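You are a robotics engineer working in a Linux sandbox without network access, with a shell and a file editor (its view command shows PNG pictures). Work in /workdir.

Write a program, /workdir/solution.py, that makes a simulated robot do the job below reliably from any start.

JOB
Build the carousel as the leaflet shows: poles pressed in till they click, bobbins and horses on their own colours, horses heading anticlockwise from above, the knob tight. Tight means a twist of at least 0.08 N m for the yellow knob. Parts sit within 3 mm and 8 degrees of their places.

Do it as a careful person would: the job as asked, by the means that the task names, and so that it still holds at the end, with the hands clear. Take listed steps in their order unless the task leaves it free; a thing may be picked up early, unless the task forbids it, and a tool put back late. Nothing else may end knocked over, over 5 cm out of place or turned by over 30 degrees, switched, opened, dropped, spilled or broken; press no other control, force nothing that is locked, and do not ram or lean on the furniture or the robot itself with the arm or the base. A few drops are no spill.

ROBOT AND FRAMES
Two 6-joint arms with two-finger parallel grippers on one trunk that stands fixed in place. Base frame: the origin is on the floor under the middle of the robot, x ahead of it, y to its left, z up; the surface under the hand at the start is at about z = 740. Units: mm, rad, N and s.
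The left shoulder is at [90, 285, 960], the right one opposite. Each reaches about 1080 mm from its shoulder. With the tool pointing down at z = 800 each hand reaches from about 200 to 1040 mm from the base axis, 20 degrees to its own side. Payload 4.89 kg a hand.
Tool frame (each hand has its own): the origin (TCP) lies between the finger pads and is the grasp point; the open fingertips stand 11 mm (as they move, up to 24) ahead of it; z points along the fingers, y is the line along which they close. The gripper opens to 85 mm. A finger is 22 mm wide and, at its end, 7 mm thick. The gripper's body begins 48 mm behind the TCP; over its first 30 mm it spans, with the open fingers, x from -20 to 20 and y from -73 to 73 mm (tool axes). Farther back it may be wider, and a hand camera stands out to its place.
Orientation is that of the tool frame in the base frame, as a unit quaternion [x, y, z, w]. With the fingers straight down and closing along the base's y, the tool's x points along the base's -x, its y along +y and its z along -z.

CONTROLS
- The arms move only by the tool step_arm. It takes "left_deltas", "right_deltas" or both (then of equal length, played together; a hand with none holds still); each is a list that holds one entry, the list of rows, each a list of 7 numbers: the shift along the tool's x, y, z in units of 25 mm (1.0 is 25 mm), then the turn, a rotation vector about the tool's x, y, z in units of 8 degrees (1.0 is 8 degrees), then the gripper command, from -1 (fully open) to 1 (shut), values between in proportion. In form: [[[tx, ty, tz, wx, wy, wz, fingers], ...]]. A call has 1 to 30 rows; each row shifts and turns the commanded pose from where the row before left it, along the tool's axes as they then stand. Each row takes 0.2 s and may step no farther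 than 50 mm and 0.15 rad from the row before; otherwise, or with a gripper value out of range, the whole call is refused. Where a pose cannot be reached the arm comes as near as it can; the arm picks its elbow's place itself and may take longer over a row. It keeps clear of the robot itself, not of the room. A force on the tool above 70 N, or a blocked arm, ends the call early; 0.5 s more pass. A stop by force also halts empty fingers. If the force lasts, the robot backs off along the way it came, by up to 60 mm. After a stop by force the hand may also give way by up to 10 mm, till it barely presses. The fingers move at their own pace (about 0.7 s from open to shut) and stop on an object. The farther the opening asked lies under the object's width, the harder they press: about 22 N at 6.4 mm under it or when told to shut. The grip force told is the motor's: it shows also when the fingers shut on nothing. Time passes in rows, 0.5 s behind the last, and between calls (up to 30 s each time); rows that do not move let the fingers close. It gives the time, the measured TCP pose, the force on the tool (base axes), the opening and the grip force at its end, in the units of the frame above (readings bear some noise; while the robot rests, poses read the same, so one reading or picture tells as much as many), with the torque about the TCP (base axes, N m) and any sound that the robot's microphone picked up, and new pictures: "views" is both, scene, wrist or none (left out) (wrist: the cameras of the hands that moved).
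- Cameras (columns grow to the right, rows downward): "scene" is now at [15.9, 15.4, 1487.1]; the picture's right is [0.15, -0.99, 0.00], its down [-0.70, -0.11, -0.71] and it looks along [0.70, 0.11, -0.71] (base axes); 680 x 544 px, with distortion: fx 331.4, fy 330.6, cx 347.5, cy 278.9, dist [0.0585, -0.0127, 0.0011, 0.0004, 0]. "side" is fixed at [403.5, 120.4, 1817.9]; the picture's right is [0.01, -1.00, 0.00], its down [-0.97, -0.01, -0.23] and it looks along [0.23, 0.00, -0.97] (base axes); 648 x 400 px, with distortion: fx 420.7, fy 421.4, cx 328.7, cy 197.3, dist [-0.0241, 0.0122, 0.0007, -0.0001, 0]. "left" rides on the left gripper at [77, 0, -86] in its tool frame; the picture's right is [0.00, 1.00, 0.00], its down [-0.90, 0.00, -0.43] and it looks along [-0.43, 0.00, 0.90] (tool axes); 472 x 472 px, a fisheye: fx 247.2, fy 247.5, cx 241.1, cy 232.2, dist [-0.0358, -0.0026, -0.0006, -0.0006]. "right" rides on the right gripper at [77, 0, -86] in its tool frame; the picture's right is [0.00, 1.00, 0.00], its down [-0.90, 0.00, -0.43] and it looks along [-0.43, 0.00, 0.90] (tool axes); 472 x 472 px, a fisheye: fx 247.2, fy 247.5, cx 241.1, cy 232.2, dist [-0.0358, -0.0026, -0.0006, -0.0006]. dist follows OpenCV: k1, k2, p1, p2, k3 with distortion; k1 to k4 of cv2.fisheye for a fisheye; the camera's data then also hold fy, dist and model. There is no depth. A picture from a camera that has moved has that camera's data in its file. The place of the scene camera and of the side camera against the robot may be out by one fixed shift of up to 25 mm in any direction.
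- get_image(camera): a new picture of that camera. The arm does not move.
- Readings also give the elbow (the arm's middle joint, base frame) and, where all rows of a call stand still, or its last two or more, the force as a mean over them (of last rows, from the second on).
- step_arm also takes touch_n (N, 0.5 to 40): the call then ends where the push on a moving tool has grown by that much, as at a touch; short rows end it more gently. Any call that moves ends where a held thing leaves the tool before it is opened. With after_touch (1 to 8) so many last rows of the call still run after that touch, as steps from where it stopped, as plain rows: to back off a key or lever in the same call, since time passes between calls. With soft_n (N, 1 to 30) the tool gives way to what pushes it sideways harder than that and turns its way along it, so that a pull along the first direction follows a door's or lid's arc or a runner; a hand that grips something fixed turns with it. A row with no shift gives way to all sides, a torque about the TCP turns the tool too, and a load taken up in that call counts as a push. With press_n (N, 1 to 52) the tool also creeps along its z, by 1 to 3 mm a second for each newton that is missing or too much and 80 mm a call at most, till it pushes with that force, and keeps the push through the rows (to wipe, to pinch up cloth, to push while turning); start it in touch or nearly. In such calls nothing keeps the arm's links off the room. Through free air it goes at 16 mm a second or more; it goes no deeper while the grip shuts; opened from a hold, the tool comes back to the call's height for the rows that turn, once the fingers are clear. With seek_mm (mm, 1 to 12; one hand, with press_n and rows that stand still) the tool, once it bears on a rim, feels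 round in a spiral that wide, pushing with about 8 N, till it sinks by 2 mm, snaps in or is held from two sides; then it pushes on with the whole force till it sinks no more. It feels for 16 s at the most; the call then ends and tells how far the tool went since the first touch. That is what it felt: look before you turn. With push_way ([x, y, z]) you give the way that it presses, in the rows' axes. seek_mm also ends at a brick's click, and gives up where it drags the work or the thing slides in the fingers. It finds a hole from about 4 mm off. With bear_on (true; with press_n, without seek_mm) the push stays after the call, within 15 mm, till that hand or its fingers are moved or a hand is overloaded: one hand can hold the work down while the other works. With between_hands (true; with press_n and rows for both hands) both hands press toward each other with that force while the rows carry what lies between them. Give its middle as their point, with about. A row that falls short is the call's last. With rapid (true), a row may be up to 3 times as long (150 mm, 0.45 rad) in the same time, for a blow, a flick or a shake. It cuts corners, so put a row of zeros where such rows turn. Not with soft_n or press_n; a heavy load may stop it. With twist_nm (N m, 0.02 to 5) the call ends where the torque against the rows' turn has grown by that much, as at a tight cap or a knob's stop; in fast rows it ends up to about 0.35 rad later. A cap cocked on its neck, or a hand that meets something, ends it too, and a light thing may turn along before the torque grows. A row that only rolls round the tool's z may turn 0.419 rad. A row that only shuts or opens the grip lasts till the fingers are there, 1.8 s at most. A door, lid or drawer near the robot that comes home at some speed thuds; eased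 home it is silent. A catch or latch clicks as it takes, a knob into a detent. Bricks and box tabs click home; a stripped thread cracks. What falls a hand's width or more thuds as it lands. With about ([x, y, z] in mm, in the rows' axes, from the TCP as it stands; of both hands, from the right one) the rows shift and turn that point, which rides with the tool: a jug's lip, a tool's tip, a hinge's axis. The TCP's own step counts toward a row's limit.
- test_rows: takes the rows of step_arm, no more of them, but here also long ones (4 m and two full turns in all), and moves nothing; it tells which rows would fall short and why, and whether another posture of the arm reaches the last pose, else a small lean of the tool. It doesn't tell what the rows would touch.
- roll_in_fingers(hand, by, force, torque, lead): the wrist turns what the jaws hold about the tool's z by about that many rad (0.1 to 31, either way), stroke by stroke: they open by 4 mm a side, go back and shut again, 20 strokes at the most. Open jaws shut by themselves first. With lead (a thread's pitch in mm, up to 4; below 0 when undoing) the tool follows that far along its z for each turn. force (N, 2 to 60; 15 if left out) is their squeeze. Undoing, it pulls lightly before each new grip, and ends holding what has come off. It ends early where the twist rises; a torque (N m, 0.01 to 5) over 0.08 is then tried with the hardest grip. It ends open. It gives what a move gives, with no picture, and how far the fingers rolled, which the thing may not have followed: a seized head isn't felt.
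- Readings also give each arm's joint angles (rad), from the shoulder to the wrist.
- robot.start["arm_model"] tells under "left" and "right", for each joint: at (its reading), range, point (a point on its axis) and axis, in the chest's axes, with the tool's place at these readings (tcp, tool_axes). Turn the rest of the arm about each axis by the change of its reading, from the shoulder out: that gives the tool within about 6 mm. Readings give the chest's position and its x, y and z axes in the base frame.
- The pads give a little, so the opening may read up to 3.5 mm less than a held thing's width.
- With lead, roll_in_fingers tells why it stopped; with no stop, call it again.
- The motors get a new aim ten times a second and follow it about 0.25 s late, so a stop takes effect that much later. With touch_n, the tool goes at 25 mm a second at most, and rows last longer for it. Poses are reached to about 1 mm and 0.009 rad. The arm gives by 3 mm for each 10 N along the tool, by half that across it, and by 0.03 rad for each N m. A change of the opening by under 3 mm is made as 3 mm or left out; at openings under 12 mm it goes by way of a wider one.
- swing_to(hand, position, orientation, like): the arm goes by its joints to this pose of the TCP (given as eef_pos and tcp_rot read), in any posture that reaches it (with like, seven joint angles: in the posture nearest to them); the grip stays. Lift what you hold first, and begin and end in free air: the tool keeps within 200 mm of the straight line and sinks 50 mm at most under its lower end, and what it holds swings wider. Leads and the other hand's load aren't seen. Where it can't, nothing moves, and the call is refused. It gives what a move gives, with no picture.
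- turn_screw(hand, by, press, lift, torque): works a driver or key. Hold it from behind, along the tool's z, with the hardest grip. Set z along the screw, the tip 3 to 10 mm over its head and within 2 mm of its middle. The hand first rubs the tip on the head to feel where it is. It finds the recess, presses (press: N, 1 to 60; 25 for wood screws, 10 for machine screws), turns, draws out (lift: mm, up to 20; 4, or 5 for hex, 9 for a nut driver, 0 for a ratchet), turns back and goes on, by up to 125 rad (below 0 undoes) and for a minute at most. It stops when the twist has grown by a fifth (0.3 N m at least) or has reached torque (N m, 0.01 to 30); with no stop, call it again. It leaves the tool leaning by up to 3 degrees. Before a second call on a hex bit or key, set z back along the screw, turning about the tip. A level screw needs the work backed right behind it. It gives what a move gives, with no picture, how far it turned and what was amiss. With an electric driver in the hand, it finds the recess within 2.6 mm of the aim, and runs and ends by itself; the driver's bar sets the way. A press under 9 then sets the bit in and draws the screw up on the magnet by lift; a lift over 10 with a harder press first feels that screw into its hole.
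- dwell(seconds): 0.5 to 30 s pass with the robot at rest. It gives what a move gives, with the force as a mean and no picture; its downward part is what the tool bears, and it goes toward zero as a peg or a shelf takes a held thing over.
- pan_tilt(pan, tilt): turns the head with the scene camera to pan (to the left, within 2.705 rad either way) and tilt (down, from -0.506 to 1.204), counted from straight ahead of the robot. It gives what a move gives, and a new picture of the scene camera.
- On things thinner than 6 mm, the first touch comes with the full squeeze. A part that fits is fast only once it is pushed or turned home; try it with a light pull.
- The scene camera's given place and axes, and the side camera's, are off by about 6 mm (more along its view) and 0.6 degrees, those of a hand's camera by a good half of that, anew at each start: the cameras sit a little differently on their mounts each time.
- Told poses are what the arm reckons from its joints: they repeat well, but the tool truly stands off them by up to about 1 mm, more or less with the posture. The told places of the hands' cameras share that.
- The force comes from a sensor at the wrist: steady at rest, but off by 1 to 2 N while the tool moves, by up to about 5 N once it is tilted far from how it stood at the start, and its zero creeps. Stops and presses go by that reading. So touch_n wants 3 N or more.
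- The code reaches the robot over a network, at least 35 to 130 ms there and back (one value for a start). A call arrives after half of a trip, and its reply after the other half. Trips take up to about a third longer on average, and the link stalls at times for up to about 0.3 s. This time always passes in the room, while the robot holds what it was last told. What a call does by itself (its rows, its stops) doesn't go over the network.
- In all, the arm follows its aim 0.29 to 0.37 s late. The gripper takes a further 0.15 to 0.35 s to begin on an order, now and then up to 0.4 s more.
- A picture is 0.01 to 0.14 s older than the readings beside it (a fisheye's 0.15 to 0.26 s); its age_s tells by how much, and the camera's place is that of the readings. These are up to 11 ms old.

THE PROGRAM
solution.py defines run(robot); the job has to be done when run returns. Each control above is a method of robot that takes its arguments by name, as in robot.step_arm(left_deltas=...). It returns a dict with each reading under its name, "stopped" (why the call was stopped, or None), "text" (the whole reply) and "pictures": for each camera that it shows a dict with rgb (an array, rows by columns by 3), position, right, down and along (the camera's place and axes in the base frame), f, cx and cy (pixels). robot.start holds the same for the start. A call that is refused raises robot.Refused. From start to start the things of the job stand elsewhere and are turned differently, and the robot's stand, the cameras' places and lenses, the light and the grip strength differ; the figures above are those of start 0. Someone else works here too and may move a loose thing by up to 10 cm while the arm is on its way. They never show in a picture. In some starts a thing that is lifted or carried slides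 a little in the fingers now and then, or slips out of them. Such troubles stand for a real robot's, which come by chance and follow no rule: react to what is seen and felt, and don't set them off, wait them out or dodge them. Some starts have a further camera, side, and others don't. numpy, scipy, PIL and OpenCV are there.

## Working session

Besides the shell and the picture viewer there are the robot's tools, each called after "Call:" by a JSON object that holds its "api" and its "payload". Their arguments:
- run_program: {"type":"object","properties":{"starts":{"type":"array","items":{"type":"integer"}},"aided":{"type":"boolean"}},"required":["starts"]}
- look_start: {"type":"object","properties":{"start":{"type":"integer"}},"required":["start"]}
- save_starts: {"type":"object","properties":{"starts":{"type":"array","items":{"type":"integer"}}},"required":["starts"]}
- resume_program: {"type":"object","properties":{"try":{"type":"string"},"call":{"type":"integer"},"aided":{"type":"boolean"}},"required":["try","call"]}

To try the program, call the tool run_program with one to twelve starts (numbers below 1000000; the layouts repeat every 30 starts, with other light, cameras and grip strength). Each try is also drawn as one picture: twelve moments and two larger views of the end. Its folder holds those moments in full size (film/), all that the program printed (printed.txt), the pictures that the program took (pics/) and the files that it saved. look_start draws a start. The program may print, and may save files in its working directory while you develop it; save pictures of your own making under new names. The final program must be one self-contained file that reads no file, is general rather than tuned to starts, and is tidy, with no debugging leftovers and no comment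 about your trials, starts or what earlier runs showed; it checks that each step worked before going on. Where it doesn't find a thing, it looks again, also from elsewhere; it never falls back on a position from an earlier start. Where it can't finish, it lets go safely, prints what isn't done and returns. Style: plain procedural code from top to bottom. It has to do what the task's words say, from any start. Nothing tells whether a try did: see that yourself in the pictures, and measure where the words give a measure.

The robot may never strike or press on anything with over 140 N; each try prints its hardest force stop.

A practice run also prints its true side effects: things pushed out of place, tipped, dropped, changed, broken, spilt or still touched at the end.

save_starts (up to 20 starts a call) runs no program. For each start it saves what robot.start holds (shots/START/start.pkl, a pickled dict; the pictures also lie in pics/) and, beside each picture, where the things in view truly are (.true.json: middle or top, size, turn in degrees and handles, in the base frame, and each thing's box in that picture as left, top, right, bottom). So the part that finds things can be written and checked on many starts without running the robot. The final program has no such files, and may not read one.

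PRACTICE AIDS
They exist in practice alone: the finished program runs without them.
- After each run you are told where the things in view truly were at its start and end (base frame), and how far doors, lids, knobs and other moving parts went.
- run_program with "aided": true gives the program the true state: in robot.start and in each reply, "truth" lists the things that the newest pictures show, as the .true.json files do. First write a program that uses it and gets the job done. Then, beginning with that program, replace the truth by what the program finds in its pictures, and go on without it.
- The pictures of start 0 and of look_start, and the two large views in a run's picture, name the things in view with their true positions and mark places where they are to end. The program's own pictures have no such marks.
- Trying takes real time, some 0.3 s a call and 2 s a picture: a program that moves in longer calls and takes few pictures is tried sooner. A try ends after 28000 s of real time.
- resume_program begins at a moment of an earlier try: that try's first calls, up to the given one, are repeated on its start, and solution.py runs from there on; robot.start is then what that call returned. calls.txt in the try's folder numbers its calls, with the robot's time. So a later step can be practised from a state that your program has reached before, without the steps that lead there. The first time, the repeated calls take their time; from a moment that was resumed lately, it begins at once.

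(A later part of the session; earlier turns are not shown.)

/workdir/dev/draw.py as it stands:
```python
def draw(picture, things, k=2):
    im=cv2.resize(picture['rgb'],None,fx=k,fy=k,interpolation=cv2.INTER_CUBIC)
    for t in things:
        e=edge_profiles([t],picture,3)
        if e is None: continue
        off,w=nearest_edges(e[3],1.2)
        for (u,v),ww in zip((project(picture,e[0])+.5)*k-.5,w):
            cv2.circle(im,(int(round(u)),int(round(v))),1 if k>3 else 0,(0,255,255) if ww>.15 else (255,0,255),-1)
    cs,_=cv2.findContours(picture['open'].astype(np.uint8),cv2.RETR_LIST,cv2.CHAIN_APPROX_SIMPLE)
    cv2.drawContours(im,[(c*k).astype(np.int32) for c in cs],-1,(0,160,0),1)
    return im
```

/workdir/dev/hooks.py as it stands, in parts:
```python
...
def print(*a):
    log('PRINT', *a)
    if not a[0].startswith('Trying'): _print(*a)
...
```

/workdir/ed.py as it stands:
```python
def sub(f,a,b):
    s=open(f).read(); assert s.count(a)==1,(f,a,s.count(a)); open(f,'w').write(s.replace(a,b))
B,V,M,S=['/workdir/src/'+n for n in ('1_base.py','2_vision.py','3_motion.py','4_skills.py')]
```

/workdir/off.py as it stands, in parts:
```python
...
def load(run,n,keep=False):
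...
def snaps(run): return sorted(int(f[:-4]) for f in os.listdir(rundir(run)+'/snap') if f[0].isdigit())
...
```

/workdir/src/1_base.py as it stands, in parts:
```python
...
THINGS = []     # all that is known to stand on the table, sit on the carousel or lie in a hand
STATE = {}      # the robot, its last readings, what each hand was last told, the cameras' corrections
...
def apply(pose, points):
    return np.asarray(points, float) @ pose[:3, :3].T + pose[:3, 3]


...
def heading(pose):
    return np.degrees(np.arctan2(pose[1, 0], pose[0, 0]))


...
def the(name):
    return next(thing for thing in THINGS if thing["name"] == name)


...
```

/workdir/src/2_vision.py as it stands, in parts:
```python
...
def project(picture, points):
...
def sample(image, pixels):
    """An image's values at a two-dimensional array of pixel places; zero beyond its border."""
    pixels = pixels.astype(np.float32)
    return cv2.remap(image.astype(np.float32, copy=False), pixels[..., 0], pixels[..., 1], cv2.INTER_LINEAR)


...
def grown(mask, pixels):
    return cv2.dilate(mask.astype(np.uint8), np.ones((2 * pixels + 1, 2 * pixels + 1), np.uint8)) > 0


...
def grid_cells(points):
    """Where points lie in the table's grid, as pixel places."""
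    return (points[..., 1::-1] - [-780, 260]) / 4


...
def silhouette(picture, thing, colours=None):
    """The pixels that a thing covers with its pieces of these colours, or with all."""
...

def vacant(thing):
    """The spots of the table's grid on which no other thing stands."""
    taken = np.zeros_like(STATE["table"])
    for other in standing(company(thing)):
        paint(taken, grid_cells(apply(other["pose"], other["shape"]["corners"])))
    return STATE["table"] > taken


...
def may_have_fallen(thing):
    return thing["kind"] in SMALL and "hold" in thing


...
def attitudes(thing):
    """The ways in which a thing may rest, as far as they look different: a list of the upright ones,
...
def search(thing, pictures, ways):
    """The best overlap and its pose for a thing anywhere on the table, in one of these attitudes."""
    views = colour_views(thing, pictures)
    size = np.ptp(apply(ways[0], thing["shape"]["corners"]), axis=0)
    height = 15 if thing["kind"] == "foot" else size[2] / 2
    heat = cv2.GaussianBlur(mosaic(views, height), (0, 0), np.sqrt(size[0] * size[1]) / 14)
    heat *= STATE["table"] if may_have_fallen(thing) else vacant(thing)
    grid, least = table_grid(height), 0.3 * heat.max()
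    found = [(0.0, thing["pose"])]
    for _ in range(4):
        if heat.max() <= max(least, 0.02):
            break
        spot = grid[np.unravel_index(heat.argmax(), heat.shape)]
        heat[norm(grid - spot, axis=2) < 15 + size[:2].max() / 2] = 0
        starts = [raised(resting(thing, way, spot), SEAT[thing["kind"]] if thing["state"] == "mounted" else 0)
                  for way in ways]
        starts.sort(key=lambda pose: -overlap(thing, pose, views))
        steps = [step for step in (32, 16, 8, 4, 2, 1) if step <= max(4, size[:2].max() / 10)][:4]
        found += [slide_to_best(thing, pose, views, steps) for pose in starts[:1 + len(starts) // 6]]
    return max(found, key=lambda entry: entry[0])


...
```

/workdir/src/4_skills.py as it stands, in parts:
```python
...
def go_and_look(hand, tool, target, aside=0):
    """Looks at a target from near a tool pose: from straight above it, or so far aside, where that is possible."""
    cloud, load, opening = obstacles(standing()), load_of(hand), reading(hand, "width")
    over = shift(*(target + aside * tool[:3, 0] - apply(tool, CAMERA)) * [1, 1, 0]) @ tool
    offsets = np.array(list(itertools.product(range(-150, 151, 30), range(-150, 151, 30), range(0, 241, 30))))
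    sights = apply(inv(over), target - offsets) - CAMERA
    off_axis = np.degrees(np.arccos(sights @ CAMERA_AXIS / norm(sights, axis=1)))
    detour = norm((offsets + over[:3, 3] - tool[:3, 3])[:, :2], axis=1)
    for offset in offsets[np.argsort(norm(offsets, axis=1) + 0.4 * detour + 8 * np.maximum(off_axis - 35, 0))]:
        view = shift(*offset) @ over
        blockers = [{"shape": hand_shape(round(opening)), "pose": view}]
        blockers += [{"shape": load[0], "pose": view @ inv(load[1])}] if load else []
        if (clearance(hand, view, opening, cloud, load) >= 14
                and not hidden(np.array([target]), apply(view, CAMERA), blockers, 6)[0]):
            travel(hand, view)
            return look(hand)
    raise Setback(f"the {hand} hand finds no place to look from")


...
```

```bash
cd /workdir && cat > e.py <<'EOF'
from ed import *
sub(S,'range(-150, 151, 30), range(-150, 151, 30), range(0, 241, 30)','range(-300, 301, 30), range(-300, 301, 30), range(0, 241, 30)')
EOF
python3 e.py; grep -l "left the\|leaves the\|slipped" runs/0*/log.txt | while read f; do grep -n "stopped in row" $f | grep -v TOUCH | grep -v "force on the tool changed\|torque\|twist" | head -3 | sed "s|^|$(dirname $f | cut -d/ -f2) |" | sed 's/F \[.*stopped/stopped/' | cut -c1-200; done; cat > t3.py <<'EOF'
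from off import *
for run in ('019_start0','020_start3','020_start8','016_start5','016_start11','016_start19','016_start21','016_start25','017_start12','017_start13'):
    ns=snaps(run); load(run,ns[16]); P=[load(run,n,True) for n in ns[:9]]
    L=the('leaflet'); L['colour']='paper'
    for t in THINGS[3:-2]: t['state']='unseen'
    sc,p=search(L,P,attitudes(L)[0]); print(run,'%.2f'%sc,p[:2,3],'%.0f'%heading(p),[t['pose'][:2,3] for t in THINGS[-2:]])
EOF
python3 t3.py
```

```text
014_start9 82:#91 t210 go_and_look/move l 23  [ 691.2  185.3 1069.5] stopped in row 13 (left hand): the held thing left the tool; the commanded pose is now the measured one
015_start5 56:#62 t159 travel/move r 27  [726.2  32.2 835.8] stopped in row 7 (right hand): the held thing left the tool; the commanded pose is now the measured one
016_start19 135:#136 t298 travel/move r 11  [ 681.  -263.8  929.9] stopped in row 11 (right hand): the held thing left the tool; the commanded pose is now the measured one
016_start5 436:#418 t835 travel/move l 26  [538.1 -68.2 807.9] stopped in row 8 (left hand): the held thing left the tool; the commanded pose is now the measured one
016_start5 506:#488 t976 travel/move l 13  [624.  172.3 809.6] stopped in row 13 (left hand): the held thing left the tool; the commanded pose is now the measured one
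019_start4 247:#216 t492 travel/move r 30  [ 597.  -136.1  799.2] stopped in row 4 (right hand): the held thing left the tool; the commanded pose is now the measured one
019_start0 0.61 [954.75 335.56] 12 [array([836., 934.]), array([ 836., -790.])]
020_start3 0.63 [914.18 267.84] -18 [array([780., 926.]), array([ 780., -802.])]
020_start8 0.71 [694.67 542.21] 94 [array([836., 774.]), array([ 836., -954.])]
016_start5 0.60 [929.36  79.1 ] 6 [array([732., 726.]), array([ 732., -998.])]
016_start11 0.63 [793.98 138.44] 5 [array([680., 838.]), array([ 680., -898.])]
016_start19 0.65 [621.71 592.  ] 90 [array([788., 822.]), array([ 788., -910.])]
016_start21 0.64 [544.56 612.06] 21 [array([888., 722.]), array([  888., -1002.])]
016_start25 0.69 [742.12 590.71] 93 [array([884., 822.]), array([ 884., -902.])]
017_start12 0.60 [962.38 296.22] -21 [array([784., 878.]), array([ 784., -846.])]
017_start13 0.67 [663.   644.71] 88 [array([884., 886.]), array([ 884., -846.])]
```

```bash
cd /workdir && cat > e.py <<'EOF'
from ed import *
sub(V,'''    heat *= STATE["table"] if may_have_fallen(thing) else vacant(thing)
''','''    heat *= STATE["table"] if may_have_fallen(thing) else vacant(thing)
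    heat *= cv2.erode(STATE["table"], np.ones((1, 1 + int(size[:2].min() / 6)), np.uint8))
''')
sub(V,'''    return max(found, key=lambda entry: entry[0])
''','''    return max(found, key=lambda entry: entry[0] * on_table(thing, entry[1]))
''')
sub(V,'''def vacant(thing):''','''def on_table(thing, pose):
    return sample(grown(STATE["table"], 10), grid_cells(apply(pose, [thing["shape"]["corners"]]).clip(max=1150))).all()


def vacant(thing):''')
EOF
python3 e.py; cat > t3.py <<'EOF'
from off import *
seen=set()
for d in sorted(glob.glob('runs/0[12]*_start*')+glob.glob('runs/008*'))[::-1]:
    run=d[5:]; s=run.split('_')[1]
    if s in seen or not os.path.exists(d+'/snap'): continue
    try:
        import off; off.rundir=lambda r:'/workdir/runs/'+r
        ns=snaps(run); load(run,ns[16]); P=[load(run,n,True) for n in ns[:9]]
    except Exception as e: continue
    seen.add(s)
    L=the('leaflet'); L['colour']='paper'
    for t in THINGS[3:-2]: t['state']='unseen'
    sc,p=search(L,P,attitudes(L)[0]); L['pose']=p
    sl=[];sc_=[]
    for q in P[:5]:
        h=q['hsv'].reshape(-1,3)[silhouette(q,L,('paper',))]; h=h[(h[:,2]>1.12)&(h[:,1]<.25)]
        if len(h)>200: sl.append(np.median(h[:,1]))
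        c=THINGS[-2]['pose'][:3,3]+[-150,-200,0]; v=sample(q['hsv'],project(q,[[c]]))[0,0]
        if v[2]>1: sc_.append(v[1])
    print(run,'%.2f'%sc,p[:2,3].round(),'%.0f'%heading(p),'behind front %.0f'%(p[0,3]-THINGS[-1]['pose'][0,3]+356),'sat',np.array(sl),'cream',np.array(sc_))
EOF
python3 t3.py
```

```text
020_start8 0.62 [927. 136.] -0 behind front 447 sat [0.03 0.02 0.06 0.07 0.03] cream [0.07 0.1  0.06 0.05 0.1 ]
020_start7 0.62 [938. 213.] -14 behind front 514 sat [0.04 0.04 0.04 0.05 0.05] cream [0.1  0.14 0.13 0.13 0.14]
020_start6 0.64 [887. 352.] -11 behind front 511 sat [0.05 0.05 0.05 0.05 0.05] cream [0.12 0.11 0.09]
020_start4 0.58 [1020.  234.] 12 behind front 544 sat [0.06 0.04 0.02 0.01 0.04] cream [0.06 0.04 0.02 0.06]
020_start3 0.63 [914. 268.] -18 behind front 490 sat [0.01 0.01 0.02 0.02 0.01] cream [0.08 0.05 0.07 0.06]
020_start10 0.62 [976. 153.] -3 behind front 496 sat [0.04 0.04 0.04 0.04 0.04] cream [0.12 0.14 0.1  0.13 0.13]
019_start2 0.65 [877. 305.] -6 behind front 449 sat [0.05 0.05 0.05 0.06 0.04] cream [0.1  0.12 0.12 0.1 ]
019_start1 0.66 [916. 202.] 6 behind front 484 sat [0.03 0.05 0.05 0.06 0.05] cream [0.12 0.15 0.14 0.14 0.15]
019_start0 0.61 [955. 336.] 12 behind front 475 sat [0.05 0.06 0.06 0.06 0.06] cream [0.12 0.12 0.12 0.12]
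017_start13 0.60 [992. 293.] 9 behind front 464 sat [0.05 0.04 0.04 0.05 0.03] cream [0.12 0.13 0.09 0.13 0.06]
017_start12 0.60 [962. 296.] -21 behind front 534 sat [0.05 0.05 0.05 0.03 0.03] cream [0.11 0.08 0.04 0.03]
016_start5 0.60 [929.  79.] 6 behind front 553 sat [0.07 0.06 0.07 0.07 0.06] cream [0.14 0.16 0.16 0.14 0.14]
016_start25 0.58 [1030.  180.] -12 behind front 502 sat [0.04 0.05 0.04 0.04 0.05] cream [0.11 0.13 0.11 0.13 0.12]
016_start21 0.57 [1002.  168.] -5 behind front 470 sat [0.03 0.03 0.03 0.03 0.03] cream [0.12 0.13 0.12 0.15 0.13]
016_start19 0.62 [939. 217.] 9 behind front 507 sat [0.03 0.03 0.03 0.03 0.03] cream [0.1 0.1 0.1 0.1 0.1]
016_start11 0.63 [794. 138.] 5 behind front 470 sat [0.04 0.05 0.04 0.06 0.04] cream [0.12 0.12 0.11 0.13]
015_start9 0.62 [949. 223.] 9 behind front 517 sat [0.08 0.07 0.07 0.07 0.07] cream [0.1  0.13 0.13 0.13 0.14]
```

```bash
cd /workdir && ls && cat mk.sh && wc -l src/*.py && cat dev/extra.py | head -100
```

```text
__pycache__
cal7.pkl
cols.py
crop.py
dev
dims.py
dims2.py
dims3.py
dims4.py
dims5.py
e.py
ed.py
geo.py
he.py
heldstat.py
inst.pkl
lg.sh
mk.sh
mos.py
off.py
pics
pr.sh
runs
shots
slides.py
solution.py
src
src_v1
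src_v2
src_v3
start0
summ.py
t1.py
t2.py
t3.py
t4.py
t5.py
v.png
v2.png
#!/bin/bash
# mk.sh [final | dev [run call]]
cd /workdir
cat src/[1-9]_*.py > solution.py
if [ "$1" != final ]; then
  if [ -n "$2" ]; then echo "RESUME=('$2',$3)" >> solution.py; else echo "RESUME=None" >> solution.py; fi
  cat dev/hooks.py >> solution.py
  [ -f dev/extra.py ] && cat dev/extra.py >> solution.py
fi
python3 -m py_compile solution.py
  303 src/1_base.py
  433 src/2_vision.py
  274 src/3_motion.py
  666 src/4_skills.py
 1676 total
import json
def _layout():
    if 'layout' not in DEV:
        T = STATE['robot'].start['truth']; T = T['things'] if isinstance(T, dict) else T
        c = [v for t in T if t['name'] in ('carousel foot', 'carousel turntable') for v in t['centre'][:2]]
        F = json.load(open('/workdir/dev/feet.json'))
        DEV['layout'] = int(min(F, key=lambda k: norm(np.subtract(F[k], c))))
    return DEV['layout']
_travel = travel
def travel(hand, goal):
    t = held_by(hand); plan = CHAOS.get(_layout(), {})
    key = t and (t['name'] + (str(t['socket']) if t['kind'] == 'pole' else ''))
    if key in plan and apart(tool_pose(hand), goal) > 30:
        way = route(hand, goal); f = plan.pop(key)
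        move(hand, way[:max(1, int(f * len(way)))])
        if plan.pop('topple ' + key, 0):
            rise(hand, 22); a = tool_pose(hand)
            ways = [a @ shift(0, 0, 15) @ turn(*v) @ shift(0, 0, -15) for v in ([(42, 0, 0), (-42, 0, 0)] if t['kind'] == 'horse' else [(0, 55, 0), (0, -55, 0)])]
            move(hand, between(hand, a, max(ways, key=lambda w: clearance(hand, w, t['width'] + 14, obstacles(standing()))), 10))
        log('PRINT CHAOS drop', key, 'at', t['pose'][:3, 3])
        for o in (min(85, t['width'] + 14), STATE['opening'][hand]):
            command('step_arm', **{hand + '_deltas': [[[.2 * (t['kind'] == 'pole'), .1 * (t['kind'] == 'pole'), 0, 0, 0, 0, float(1 - o / 42.5)]] * 6]})
        feel(hand)
    _travel(hand, goal)
_press = press
def press(hand, depth):
    plan = CHAOS.get(_layout(), {})
    if held_by(hand) and plan.pop('noclick%d' % held_by(hand)['socket'], 0):
        log('PRINT CHAOS no press'); return False
    return _press(hand, depth)
_tighten = tighten
def tighten(k):
    if CHAOS.get(_layout(), {}).pop('notight', 0):
        log('PRINT CHAOS no tighten'); return release(k, 'mounted', seat_of(k)[0], 45)
    return _tighten(k)
_release = release
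def release(t, state, pose, height):
    a = CHAOS.get(_layout(), {}).pop('skew ' + t['name'], 0) if state == 'mounted' else 0
    if a:
        log('PRINT CHAOS skew', a); h = t['hand']; tool = tool_pose(h)
        play(h, [t['pose'] @ turn(0, 0, a * s) @ inv(t['pose']) @ tool for s in (.25, .5, .75, 1, 1)])
    return _release(t, state, pose, height)
CHAOS = {3: {'pole0': .3},
         6: {'pole3': .4},
         7: {'pole4': .9},
         8: {'purple bobbin': .95},
         4: {'pole1': .5, 'red bobbin': .3, 'topple red bobbin': 1, 'purple horse': .3, 'topple purple horse': 1},
         10: {'orange horse': .95}}
```

```bash
cd /workdir && cat src/1_base.py
```

```text
"""Builds the toy carousel: turntable, column, poles, bobbins, horses, canopy, knob.

Every thing on the table, and the hand itself, is modelled as a few convex solids. The same models
serve to find the things in pictures, to measure their places and to keep the arms clear of them.
Lengths are in mm; a pose is a 4 x 4 matrix in the base frame unless its name says otherwise.
"""
import functools
import itertools

import cv2
import numpy as np
from numpy.linalg import inv, norm
from scipy.ndimage import gaussian_filter1d
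from scipy.spatial import ConvexHull
from scipy.spatial.transform import Rotation

TABLE = 740.0
SIDE = {"left": 1, "right": -1}
BOBBIN_HEIGHT = {"red": 20.0, "green": 25.5, "orange": 31.0, "purple": 36.5, "yellow": 42.0}
SOCKET_CIRCLE = 70.0
SOCKET_TOP = 26.0
POLE_LENGTH = 122.0
POLE_SEAT = 12.0
BELLY = 13.0
AXLE_TOP = 225.5
SEAT = {"turntable": 19.5, "column": 55.5, "canopy": 160.0, "knob": 212.0}     # heights on the axle
THREAD_PITCH = 1.25
KNOB_TWIST = 0.15
CAMERA, CAMERA_AXIS = (77, 0, -86), (-0.43, 0, 0.9)      # in the tool frame
ORDER = ("turntable", "column", "pole", "bobbin", "horse", "canopy", "knob")
SMALL = ("column", "pole", "bobbin", "horse", "knob")

# Range of hue (degrees) and least saturation, in a picture balanced on the grey table.
HUES = {"red": (-20, 12, 0.28), "orange": (12, 35, 0.40), "wood": (24, 52, 0.22),
        "yellow": (40, 72, 0.33), "green": (92, 148, 0.22), "teal": (160, 194, 0.25),
        "blue": (205, 242, 0.28), "purple": (248, 300, 0.22)}
ALIKE = {"orange": ("wood",), "yellow": ("wood",), "wood": ("orange", "yellow")}

THINGS = []     # all that is known to stand on the table, sit on the carousel or lie in a hand
STATE = {}      # the robot, its last readings, what each hand was last told, the cameras' corrections


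class Setback(Exception):
    """A step did not work; the text says what was seen or felt."""


# ---------------------------------------------------------------- poses

def shift(x, y, z):
    pose = np.eye(4)
    pose[:3, 3] = x, y, z
    return pose


def turn(x, y, z):
    """A turn by a rotation vector in degrees."""
    pose = np.eye(4)
    pose[:3, :3] = cv2.Rodrigues(np.radians([x, y, z]))[0]
    return pose


def twist(six):
    return shift(*six[:3]) @ turn(*six[3:])


def apply(pose, points):
    return np.asarray(points, float) @ pose[:3, :3].T + pose[:3, 3]


def raised(pose, height):
    return shift(0, 0, height) @ pose


def turn_vector(pose):
    return np.degrees(Rotation.from_matrix(pose[:3, :3]).as_rotvec())


def heading(pose):
    return np.degrees(np.arctan2(pose[1, 0], pose[0, 0]))


def lean(pose):
    return np.degrees(np.arccos(np.clip(pose[2, 2], -1, 1)))


def upright(pose):
    return shift(*pose[:3, 3]) @ turn(0, 0, heading(pose))


def apart(a, b):
    """The level distance between two poses."""
    return norm(a[:2, 3] - b[:2, 3])


def wrap(degrees):
    return (degrees + 180) % 360 - 180


# ---------------------------------------------------------------- models

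def solid(colour, corners, spacing=2.5):
    """A convex piece. Each edge sample holds its place, its direction and its two faces' normals."""
    corners = np.array(corners, float)
    hull = ConvexHull(corners)
    normals = hull.equations[:, :3]
    edges = []
    for face, others in enumerate(hull.neighbors):
        for k, other in enumerate(others):
            if face < other and normals[face] @ normals[other] < 0.99995:
                a, b = corners[np.delete(hull.simplices[face], k)]
                count = max(1, round(norm(b - a) / spacing))
                edges += [[a + (b - a) * (i + 0.5) / count, (b - a) / norm(b - a), normals[face], normals[other]]
                          for i in range(count)]
    faces = corners[hull.simplices]
    areas = norm(np.cross(faces[:, 1] - faces[:, 0], faces[:, 2] - faces[:, 0]), axis=1) / 2
    chance = np.random.default_rng(0)
    drawn = faces[chance.choice(len(faces), int(areas.sum() / spacing ** 2 / 5), p=areas / areas.sum())]
    skin = np.einsum("nk,nkj->nj", chance.dirichlet([1, 1, 1], len(drawn)), drawn)
    centre = corners.mean(0)
    return {"colour": colour, "corners": corners, "planes": np.unique(hull.equations.round(5), axis=0),
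            "edges": np.array(edges), "skin": skin, "centre": centre,
            "radius": norm(corners - centre, axis=1).max()}


def circle(radius, z, x=0.0, y=0.0, count=24):
    angles = np.arange(count) * 2 * np.pi / count
    return np.c_[x + radius * np.cos(angles), y + radius * np.sin(angles), np.full(count, z)]


def turned(colour, profile, x=0.0, y=0.0, spacing=2.5):
    """A round solid from (radius, height) pairs."""
    count = 72 if profile[0][0] > 50 else 24
    return solid(colour, np.vstack([circle(r, z, x, y, count) for r, z in profile]), spacing)


def slab(colour, outline, thickness, spacing=2.5):
    """A flat solid from an outline of (x, z) pairs."""
    return solid(colour, [(x, s * thickness / 2, z) for x, z in outline for s in (-1, 1)], spacing)


def hole(radius, z, x=0.0, y=0.0, facing=1):
    """Edge samples for the rim of a hole."""
    inward = -circle(1, 0)
    up = np.array([0, 0, facing])
    return np.stack([circle(radius, z, x, y), np.cross(inward, up), up + 0.01 * inward, 0.01 * inward - up], 1)


def outside(piece, points):
    """How far points lie outside a solid (never more than the true distance)."""
    return (points @ piece["planes"][:, :3].T + piece["planes"][:, 3]).max(-1)


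def shape(solids, holes=()):
    edges = list(holes)
    for piece in solids:
        keep = np.ones(len(piece["edges"]), bool)
        for other in solids:
            if other is not piece and other["colour"] == piece["colour"]:
                keep &= outside(other, piece["edges"][:, 0]) > 0.1
        edges.append(piece["edges"][keep])
    cloud = np.vstack([part for s in solids for part in (s["corners"], s["edges"][:, 0], s["skin"])])
    cloud = cloud[np.unique((cloud / 4).round(), axis=0, return_index=True)[1]]
    return {"solids": solids, "edges": np.vstack(edges), "cloud": cloud,
            "corners": np.vstack([s["corners"] for s in solids]), "middle": (cloud.min(0) + cloud.max(0)) / 2}


def socket_place(index):
    return turn(0, 0, 72 * index) @ shift(SOCKET_CIRCLE, 0, 0)


def turntable_shape(colours=()):
    solids = [turned("wood", [(97.8, 0), (97.8, 12)]), turned("wood", [(18.8, 12), (18.8, 36)])]
    holes = [hole(6.5, 36)]
    for index, colour in enumerate(colours):
        x, y = socket_place(index)[:2, 3]
        solids.append(turned(colour, [(13, 12), (13, SOCKET_TOP)], x, y))
        holes.append(hole(6.7, SOCKET_TOP, x, y))
    return shape(solids, holes)


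def tube_shape(colour, radius, height):
    profile = [(radius - 0.9, 0), (radius, 0.9), (radius, height - 0.7), (radius - 0.7, height)]
    return shape([turned(colour, profile)], [hole(6.6, height), hole(6.6, 0, facing=-1)])


def horse_shape(colour):
    """The bore is the z axis and the horse heads along x."""
    return shape([slab(colour, [(-26, 14), (25.5, 14), (26.5, 22), (25, 36), (-20, 36), (-26, 31)], 19.5),
                  slab(colour, [(14.5, 14), (16, 0), (24, 0), (25.5, 14)], 19.5),
                  slab(colour, [(-14.5, 14), (-18, 0), (-26.5, 0), (-26, 14)], 19.5),
                  slab(colour, [(12.5, 36), (16, 50.5), (19, 55.5), (22, 57), (27.5, 45.5), (26, 36)], 16.4),
                  slab(colour, [(22, 53.5), (26, 55), (38.5, 45.5), (36, 40.5), (26, 44)], 16.4),
                  slab("white", [(-26, 33), (-31.5, 30), (-33.5, 14), (-26, 21)], 5.5)], [hole(6.8, 36)])


def canopy_shape():
    solids = [turned("white", [(17, 29), (17, 52)])]
    rings = [circle(r, z, count=72) for r, z in ((97.9, 0), (97.9, 7), (16, 30))]
    for stripe in range(12):
        sector = np.arange(6 * stripe, 6 * stripe + 7) % 72
        corners = np.vstack([ring[sector] for ring in rings] + [[0, 0, 0], [0, 0, 30]])
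        solids.append(solid("white" if stripe % 2 else "red", corners, 4))
    return shape(solids, [hole(6.4, 52)])


def new_thing(kind, colour, model):
    """A thing's state is "unseen", "loose", "held" or "mounted"; it is "fast" once it is known to sit right."""
    name = f"{colour} {kind}" if kind in ("bobbin", "horse") else kind
    thing = {"kind": kind, "colour": colour, "name": name, "shape": model, "pose": np.eye(4),
             "state": "unseen", "fast": False}
    THINGS.append(thing)
    return thing


def list_things():
    """Large things come first, so that they are known when the small ones are looked for."""
    THINGS.clear()
    new_thing("foot", "blue", shape([turned("blue", [(85, 0), (85, 15.5), (82.5, 18)]),
                                     turned("white", [(22, 18), (22, 20)]),
                                     turned("wood", [(6, 20), (6, 211), (4.5, 213.5)]),
                                     turned("steel", [(3.8, 213.5), (3.8, AXLE_TOP)])]))
    new_thing("canopy", "red", canopy_shape())
    new_thing("turntable", "wood", turntable_shape())
    new_thing("leaflet", "paper", shape([slab("paper", [(0, 0), (150, 261), (152, 260), (2, 0)], 426, 8),
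                                         slab("white", [(2, 0), (152, 260), (200, 0)], 426, 30)]))
    new_thing("rack", "wood", shape([slab("wood", [(-95, 0), (95, 0), (95, 4), (-95, 4)], 60),
                                     slab("wood", [(-95, 4), (95, 4), (95, 30), (-95, 30)], 40)]))
    new_thing("column", "teal", tube_shape("teal", 18, 104))
    for colour in BOBBIN_HEIGHT:
        new_thing("horse", colour, horse_shape(colour))
    new_thing("knob", "yellow", shape([turned("yellow", [(14.9, 0), (14.9, 18), (5.8, 28)])],
                                      [hole(4.3, 0, facing=-1)]))
    for colour, height in BOBBIN_HEIGHT.items():
        new_thing("bobbin", colour, tube_shape(colour, 11, height))
    for slot in range(5):
        profile = [(4.8, 0), (5.9, 1.2), (5.9, POLE_LENGTH - 1.2), (4.8, POLE_LENGTH)]
        pole = new_thing("pole", "white", shape([turned("white", profile, spacing=6)]))
        pole.update(slot=slot, socket=slot, pose=shift(38 * (slot - 2), 0, 4))
    for pose in STATE["neighbours"]:        # room for the leaflets on the tables to either side
        room = shape([slab("paper", [(0, 0), (150, 275), (400, 275), (400, 0)], 500, 10)])
        new_thing("neighbour", "paper", room).update(state="loose", pose=pose)


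def the(name):
    return next(thing for thing in THINGS if thing["name"] == name)


def standing(but=()):
    """The things whose places are known and that no hand holds."""
    return [t for t in THINGS if t["state"] in ("loose", "mounted") and not any(t is b for b in but)]


def middle(thing):
    return apply(thing["pose"], thing["shape"]["middle"])


def upended(thing):
    """The pose of a round thing with its two ends exchanged."""
    return thing["pose"] @ shift(0, 0, thing["shape"]["corners"][:, 2].max()) @ turn(180, 0, 0)


def carousel():
    """The foot and all on it; the turntable comes first once it hides the foot."""
    return sorted([the("foot")] + [t for t in THINGS if t["state"] == "mounted"], key=lambda t: t["kind"] != "turntable")


def company(thing):
    """The thing that shows best where this one is, followed by all that moves together with it."""
    if thing["kind"] == "rack" or "slot" in thing:
        return [the("rack")] + [t for t in THINGS if "slot" in t]
    return carousel() if thing["kind"] == "foot" or thing["state"] == "mounted" else [thing]


def carry_along(things, pose):
    """Gives the first thing a new pose and moves the others with it."""
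    change = pose @ inv(things[0]["pose"])
    for thing in things:
        thing["pose"] = change @ thing["pose"]


def fingertip(opening):
    """How far the fingertips stand ahead of the TCP."""
    return np.sqrt(57.15 ** 2 - (opening / 2 - 4.9) ** 2) - 32.7


@functools.lru_cache(None)
def hand_shape(opening):
    """The gripper with its camera, in the tool frame."""
    pad, tip = opening / 2, fingertip(opening)
    knuckle_y, knuckle_z = np.interp(opening, [0, 42, 85], [54.5, 59, 62]), np.interp(opening, [0, 85], [-60, -84])
    finger = [(11, [(pad, tip), (pad + 7, tip), (pad + 14.5, tip - 7), (pad + 14.5, tip - 40), (pad, tip - 40)]),
              (13.5, [(pad + 1, tip - 38), (pad + 14, tip - 38), (pad + 28, tip - 44), (pad + 31, tip - 50),
                      (knuckle_y + 6, knuckle_z + 2), (knuckle_y + 5, knuckle_z - 5), (35, -92)]),
              (19.5, [(pad + 1, tip - 39), (pad + 14, tip - 40), (pad + 14, tip - 48), (19, -88), (7, -84)])]
    solids = [solid("black", [(x, side * y, z) for y, z in outline for x in (-half, half)], 6)
              for half, outline in finger for side in (-1, 1)]
    palm = [(15, 27, -48), (20, 42, -78), (30, 38, -100)]
    solids.append(solid("black", [(a * x, b * y, z) for x, y, z in palm for a in (-1, 1) for b in (-1, 1)], 6))
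    solids.append(solid("black", np.vstack([circle(39.5, z, count=12) for z in (-98, -200)]), 20))
    solids.append(slab("black", [(-56, -82), (-20, -82), (-20, -122), (-56, -122)], 36, 20))
    camera = [slab("black", [(63, -93), (89, -82), (101, -105), (76, -117)], 28, 20),
              slab("black", [(35, -112), (70, -100), (76, -114), (35, -130)], 20, 20)]
    return {"solids": solids, "camera": camera}
```

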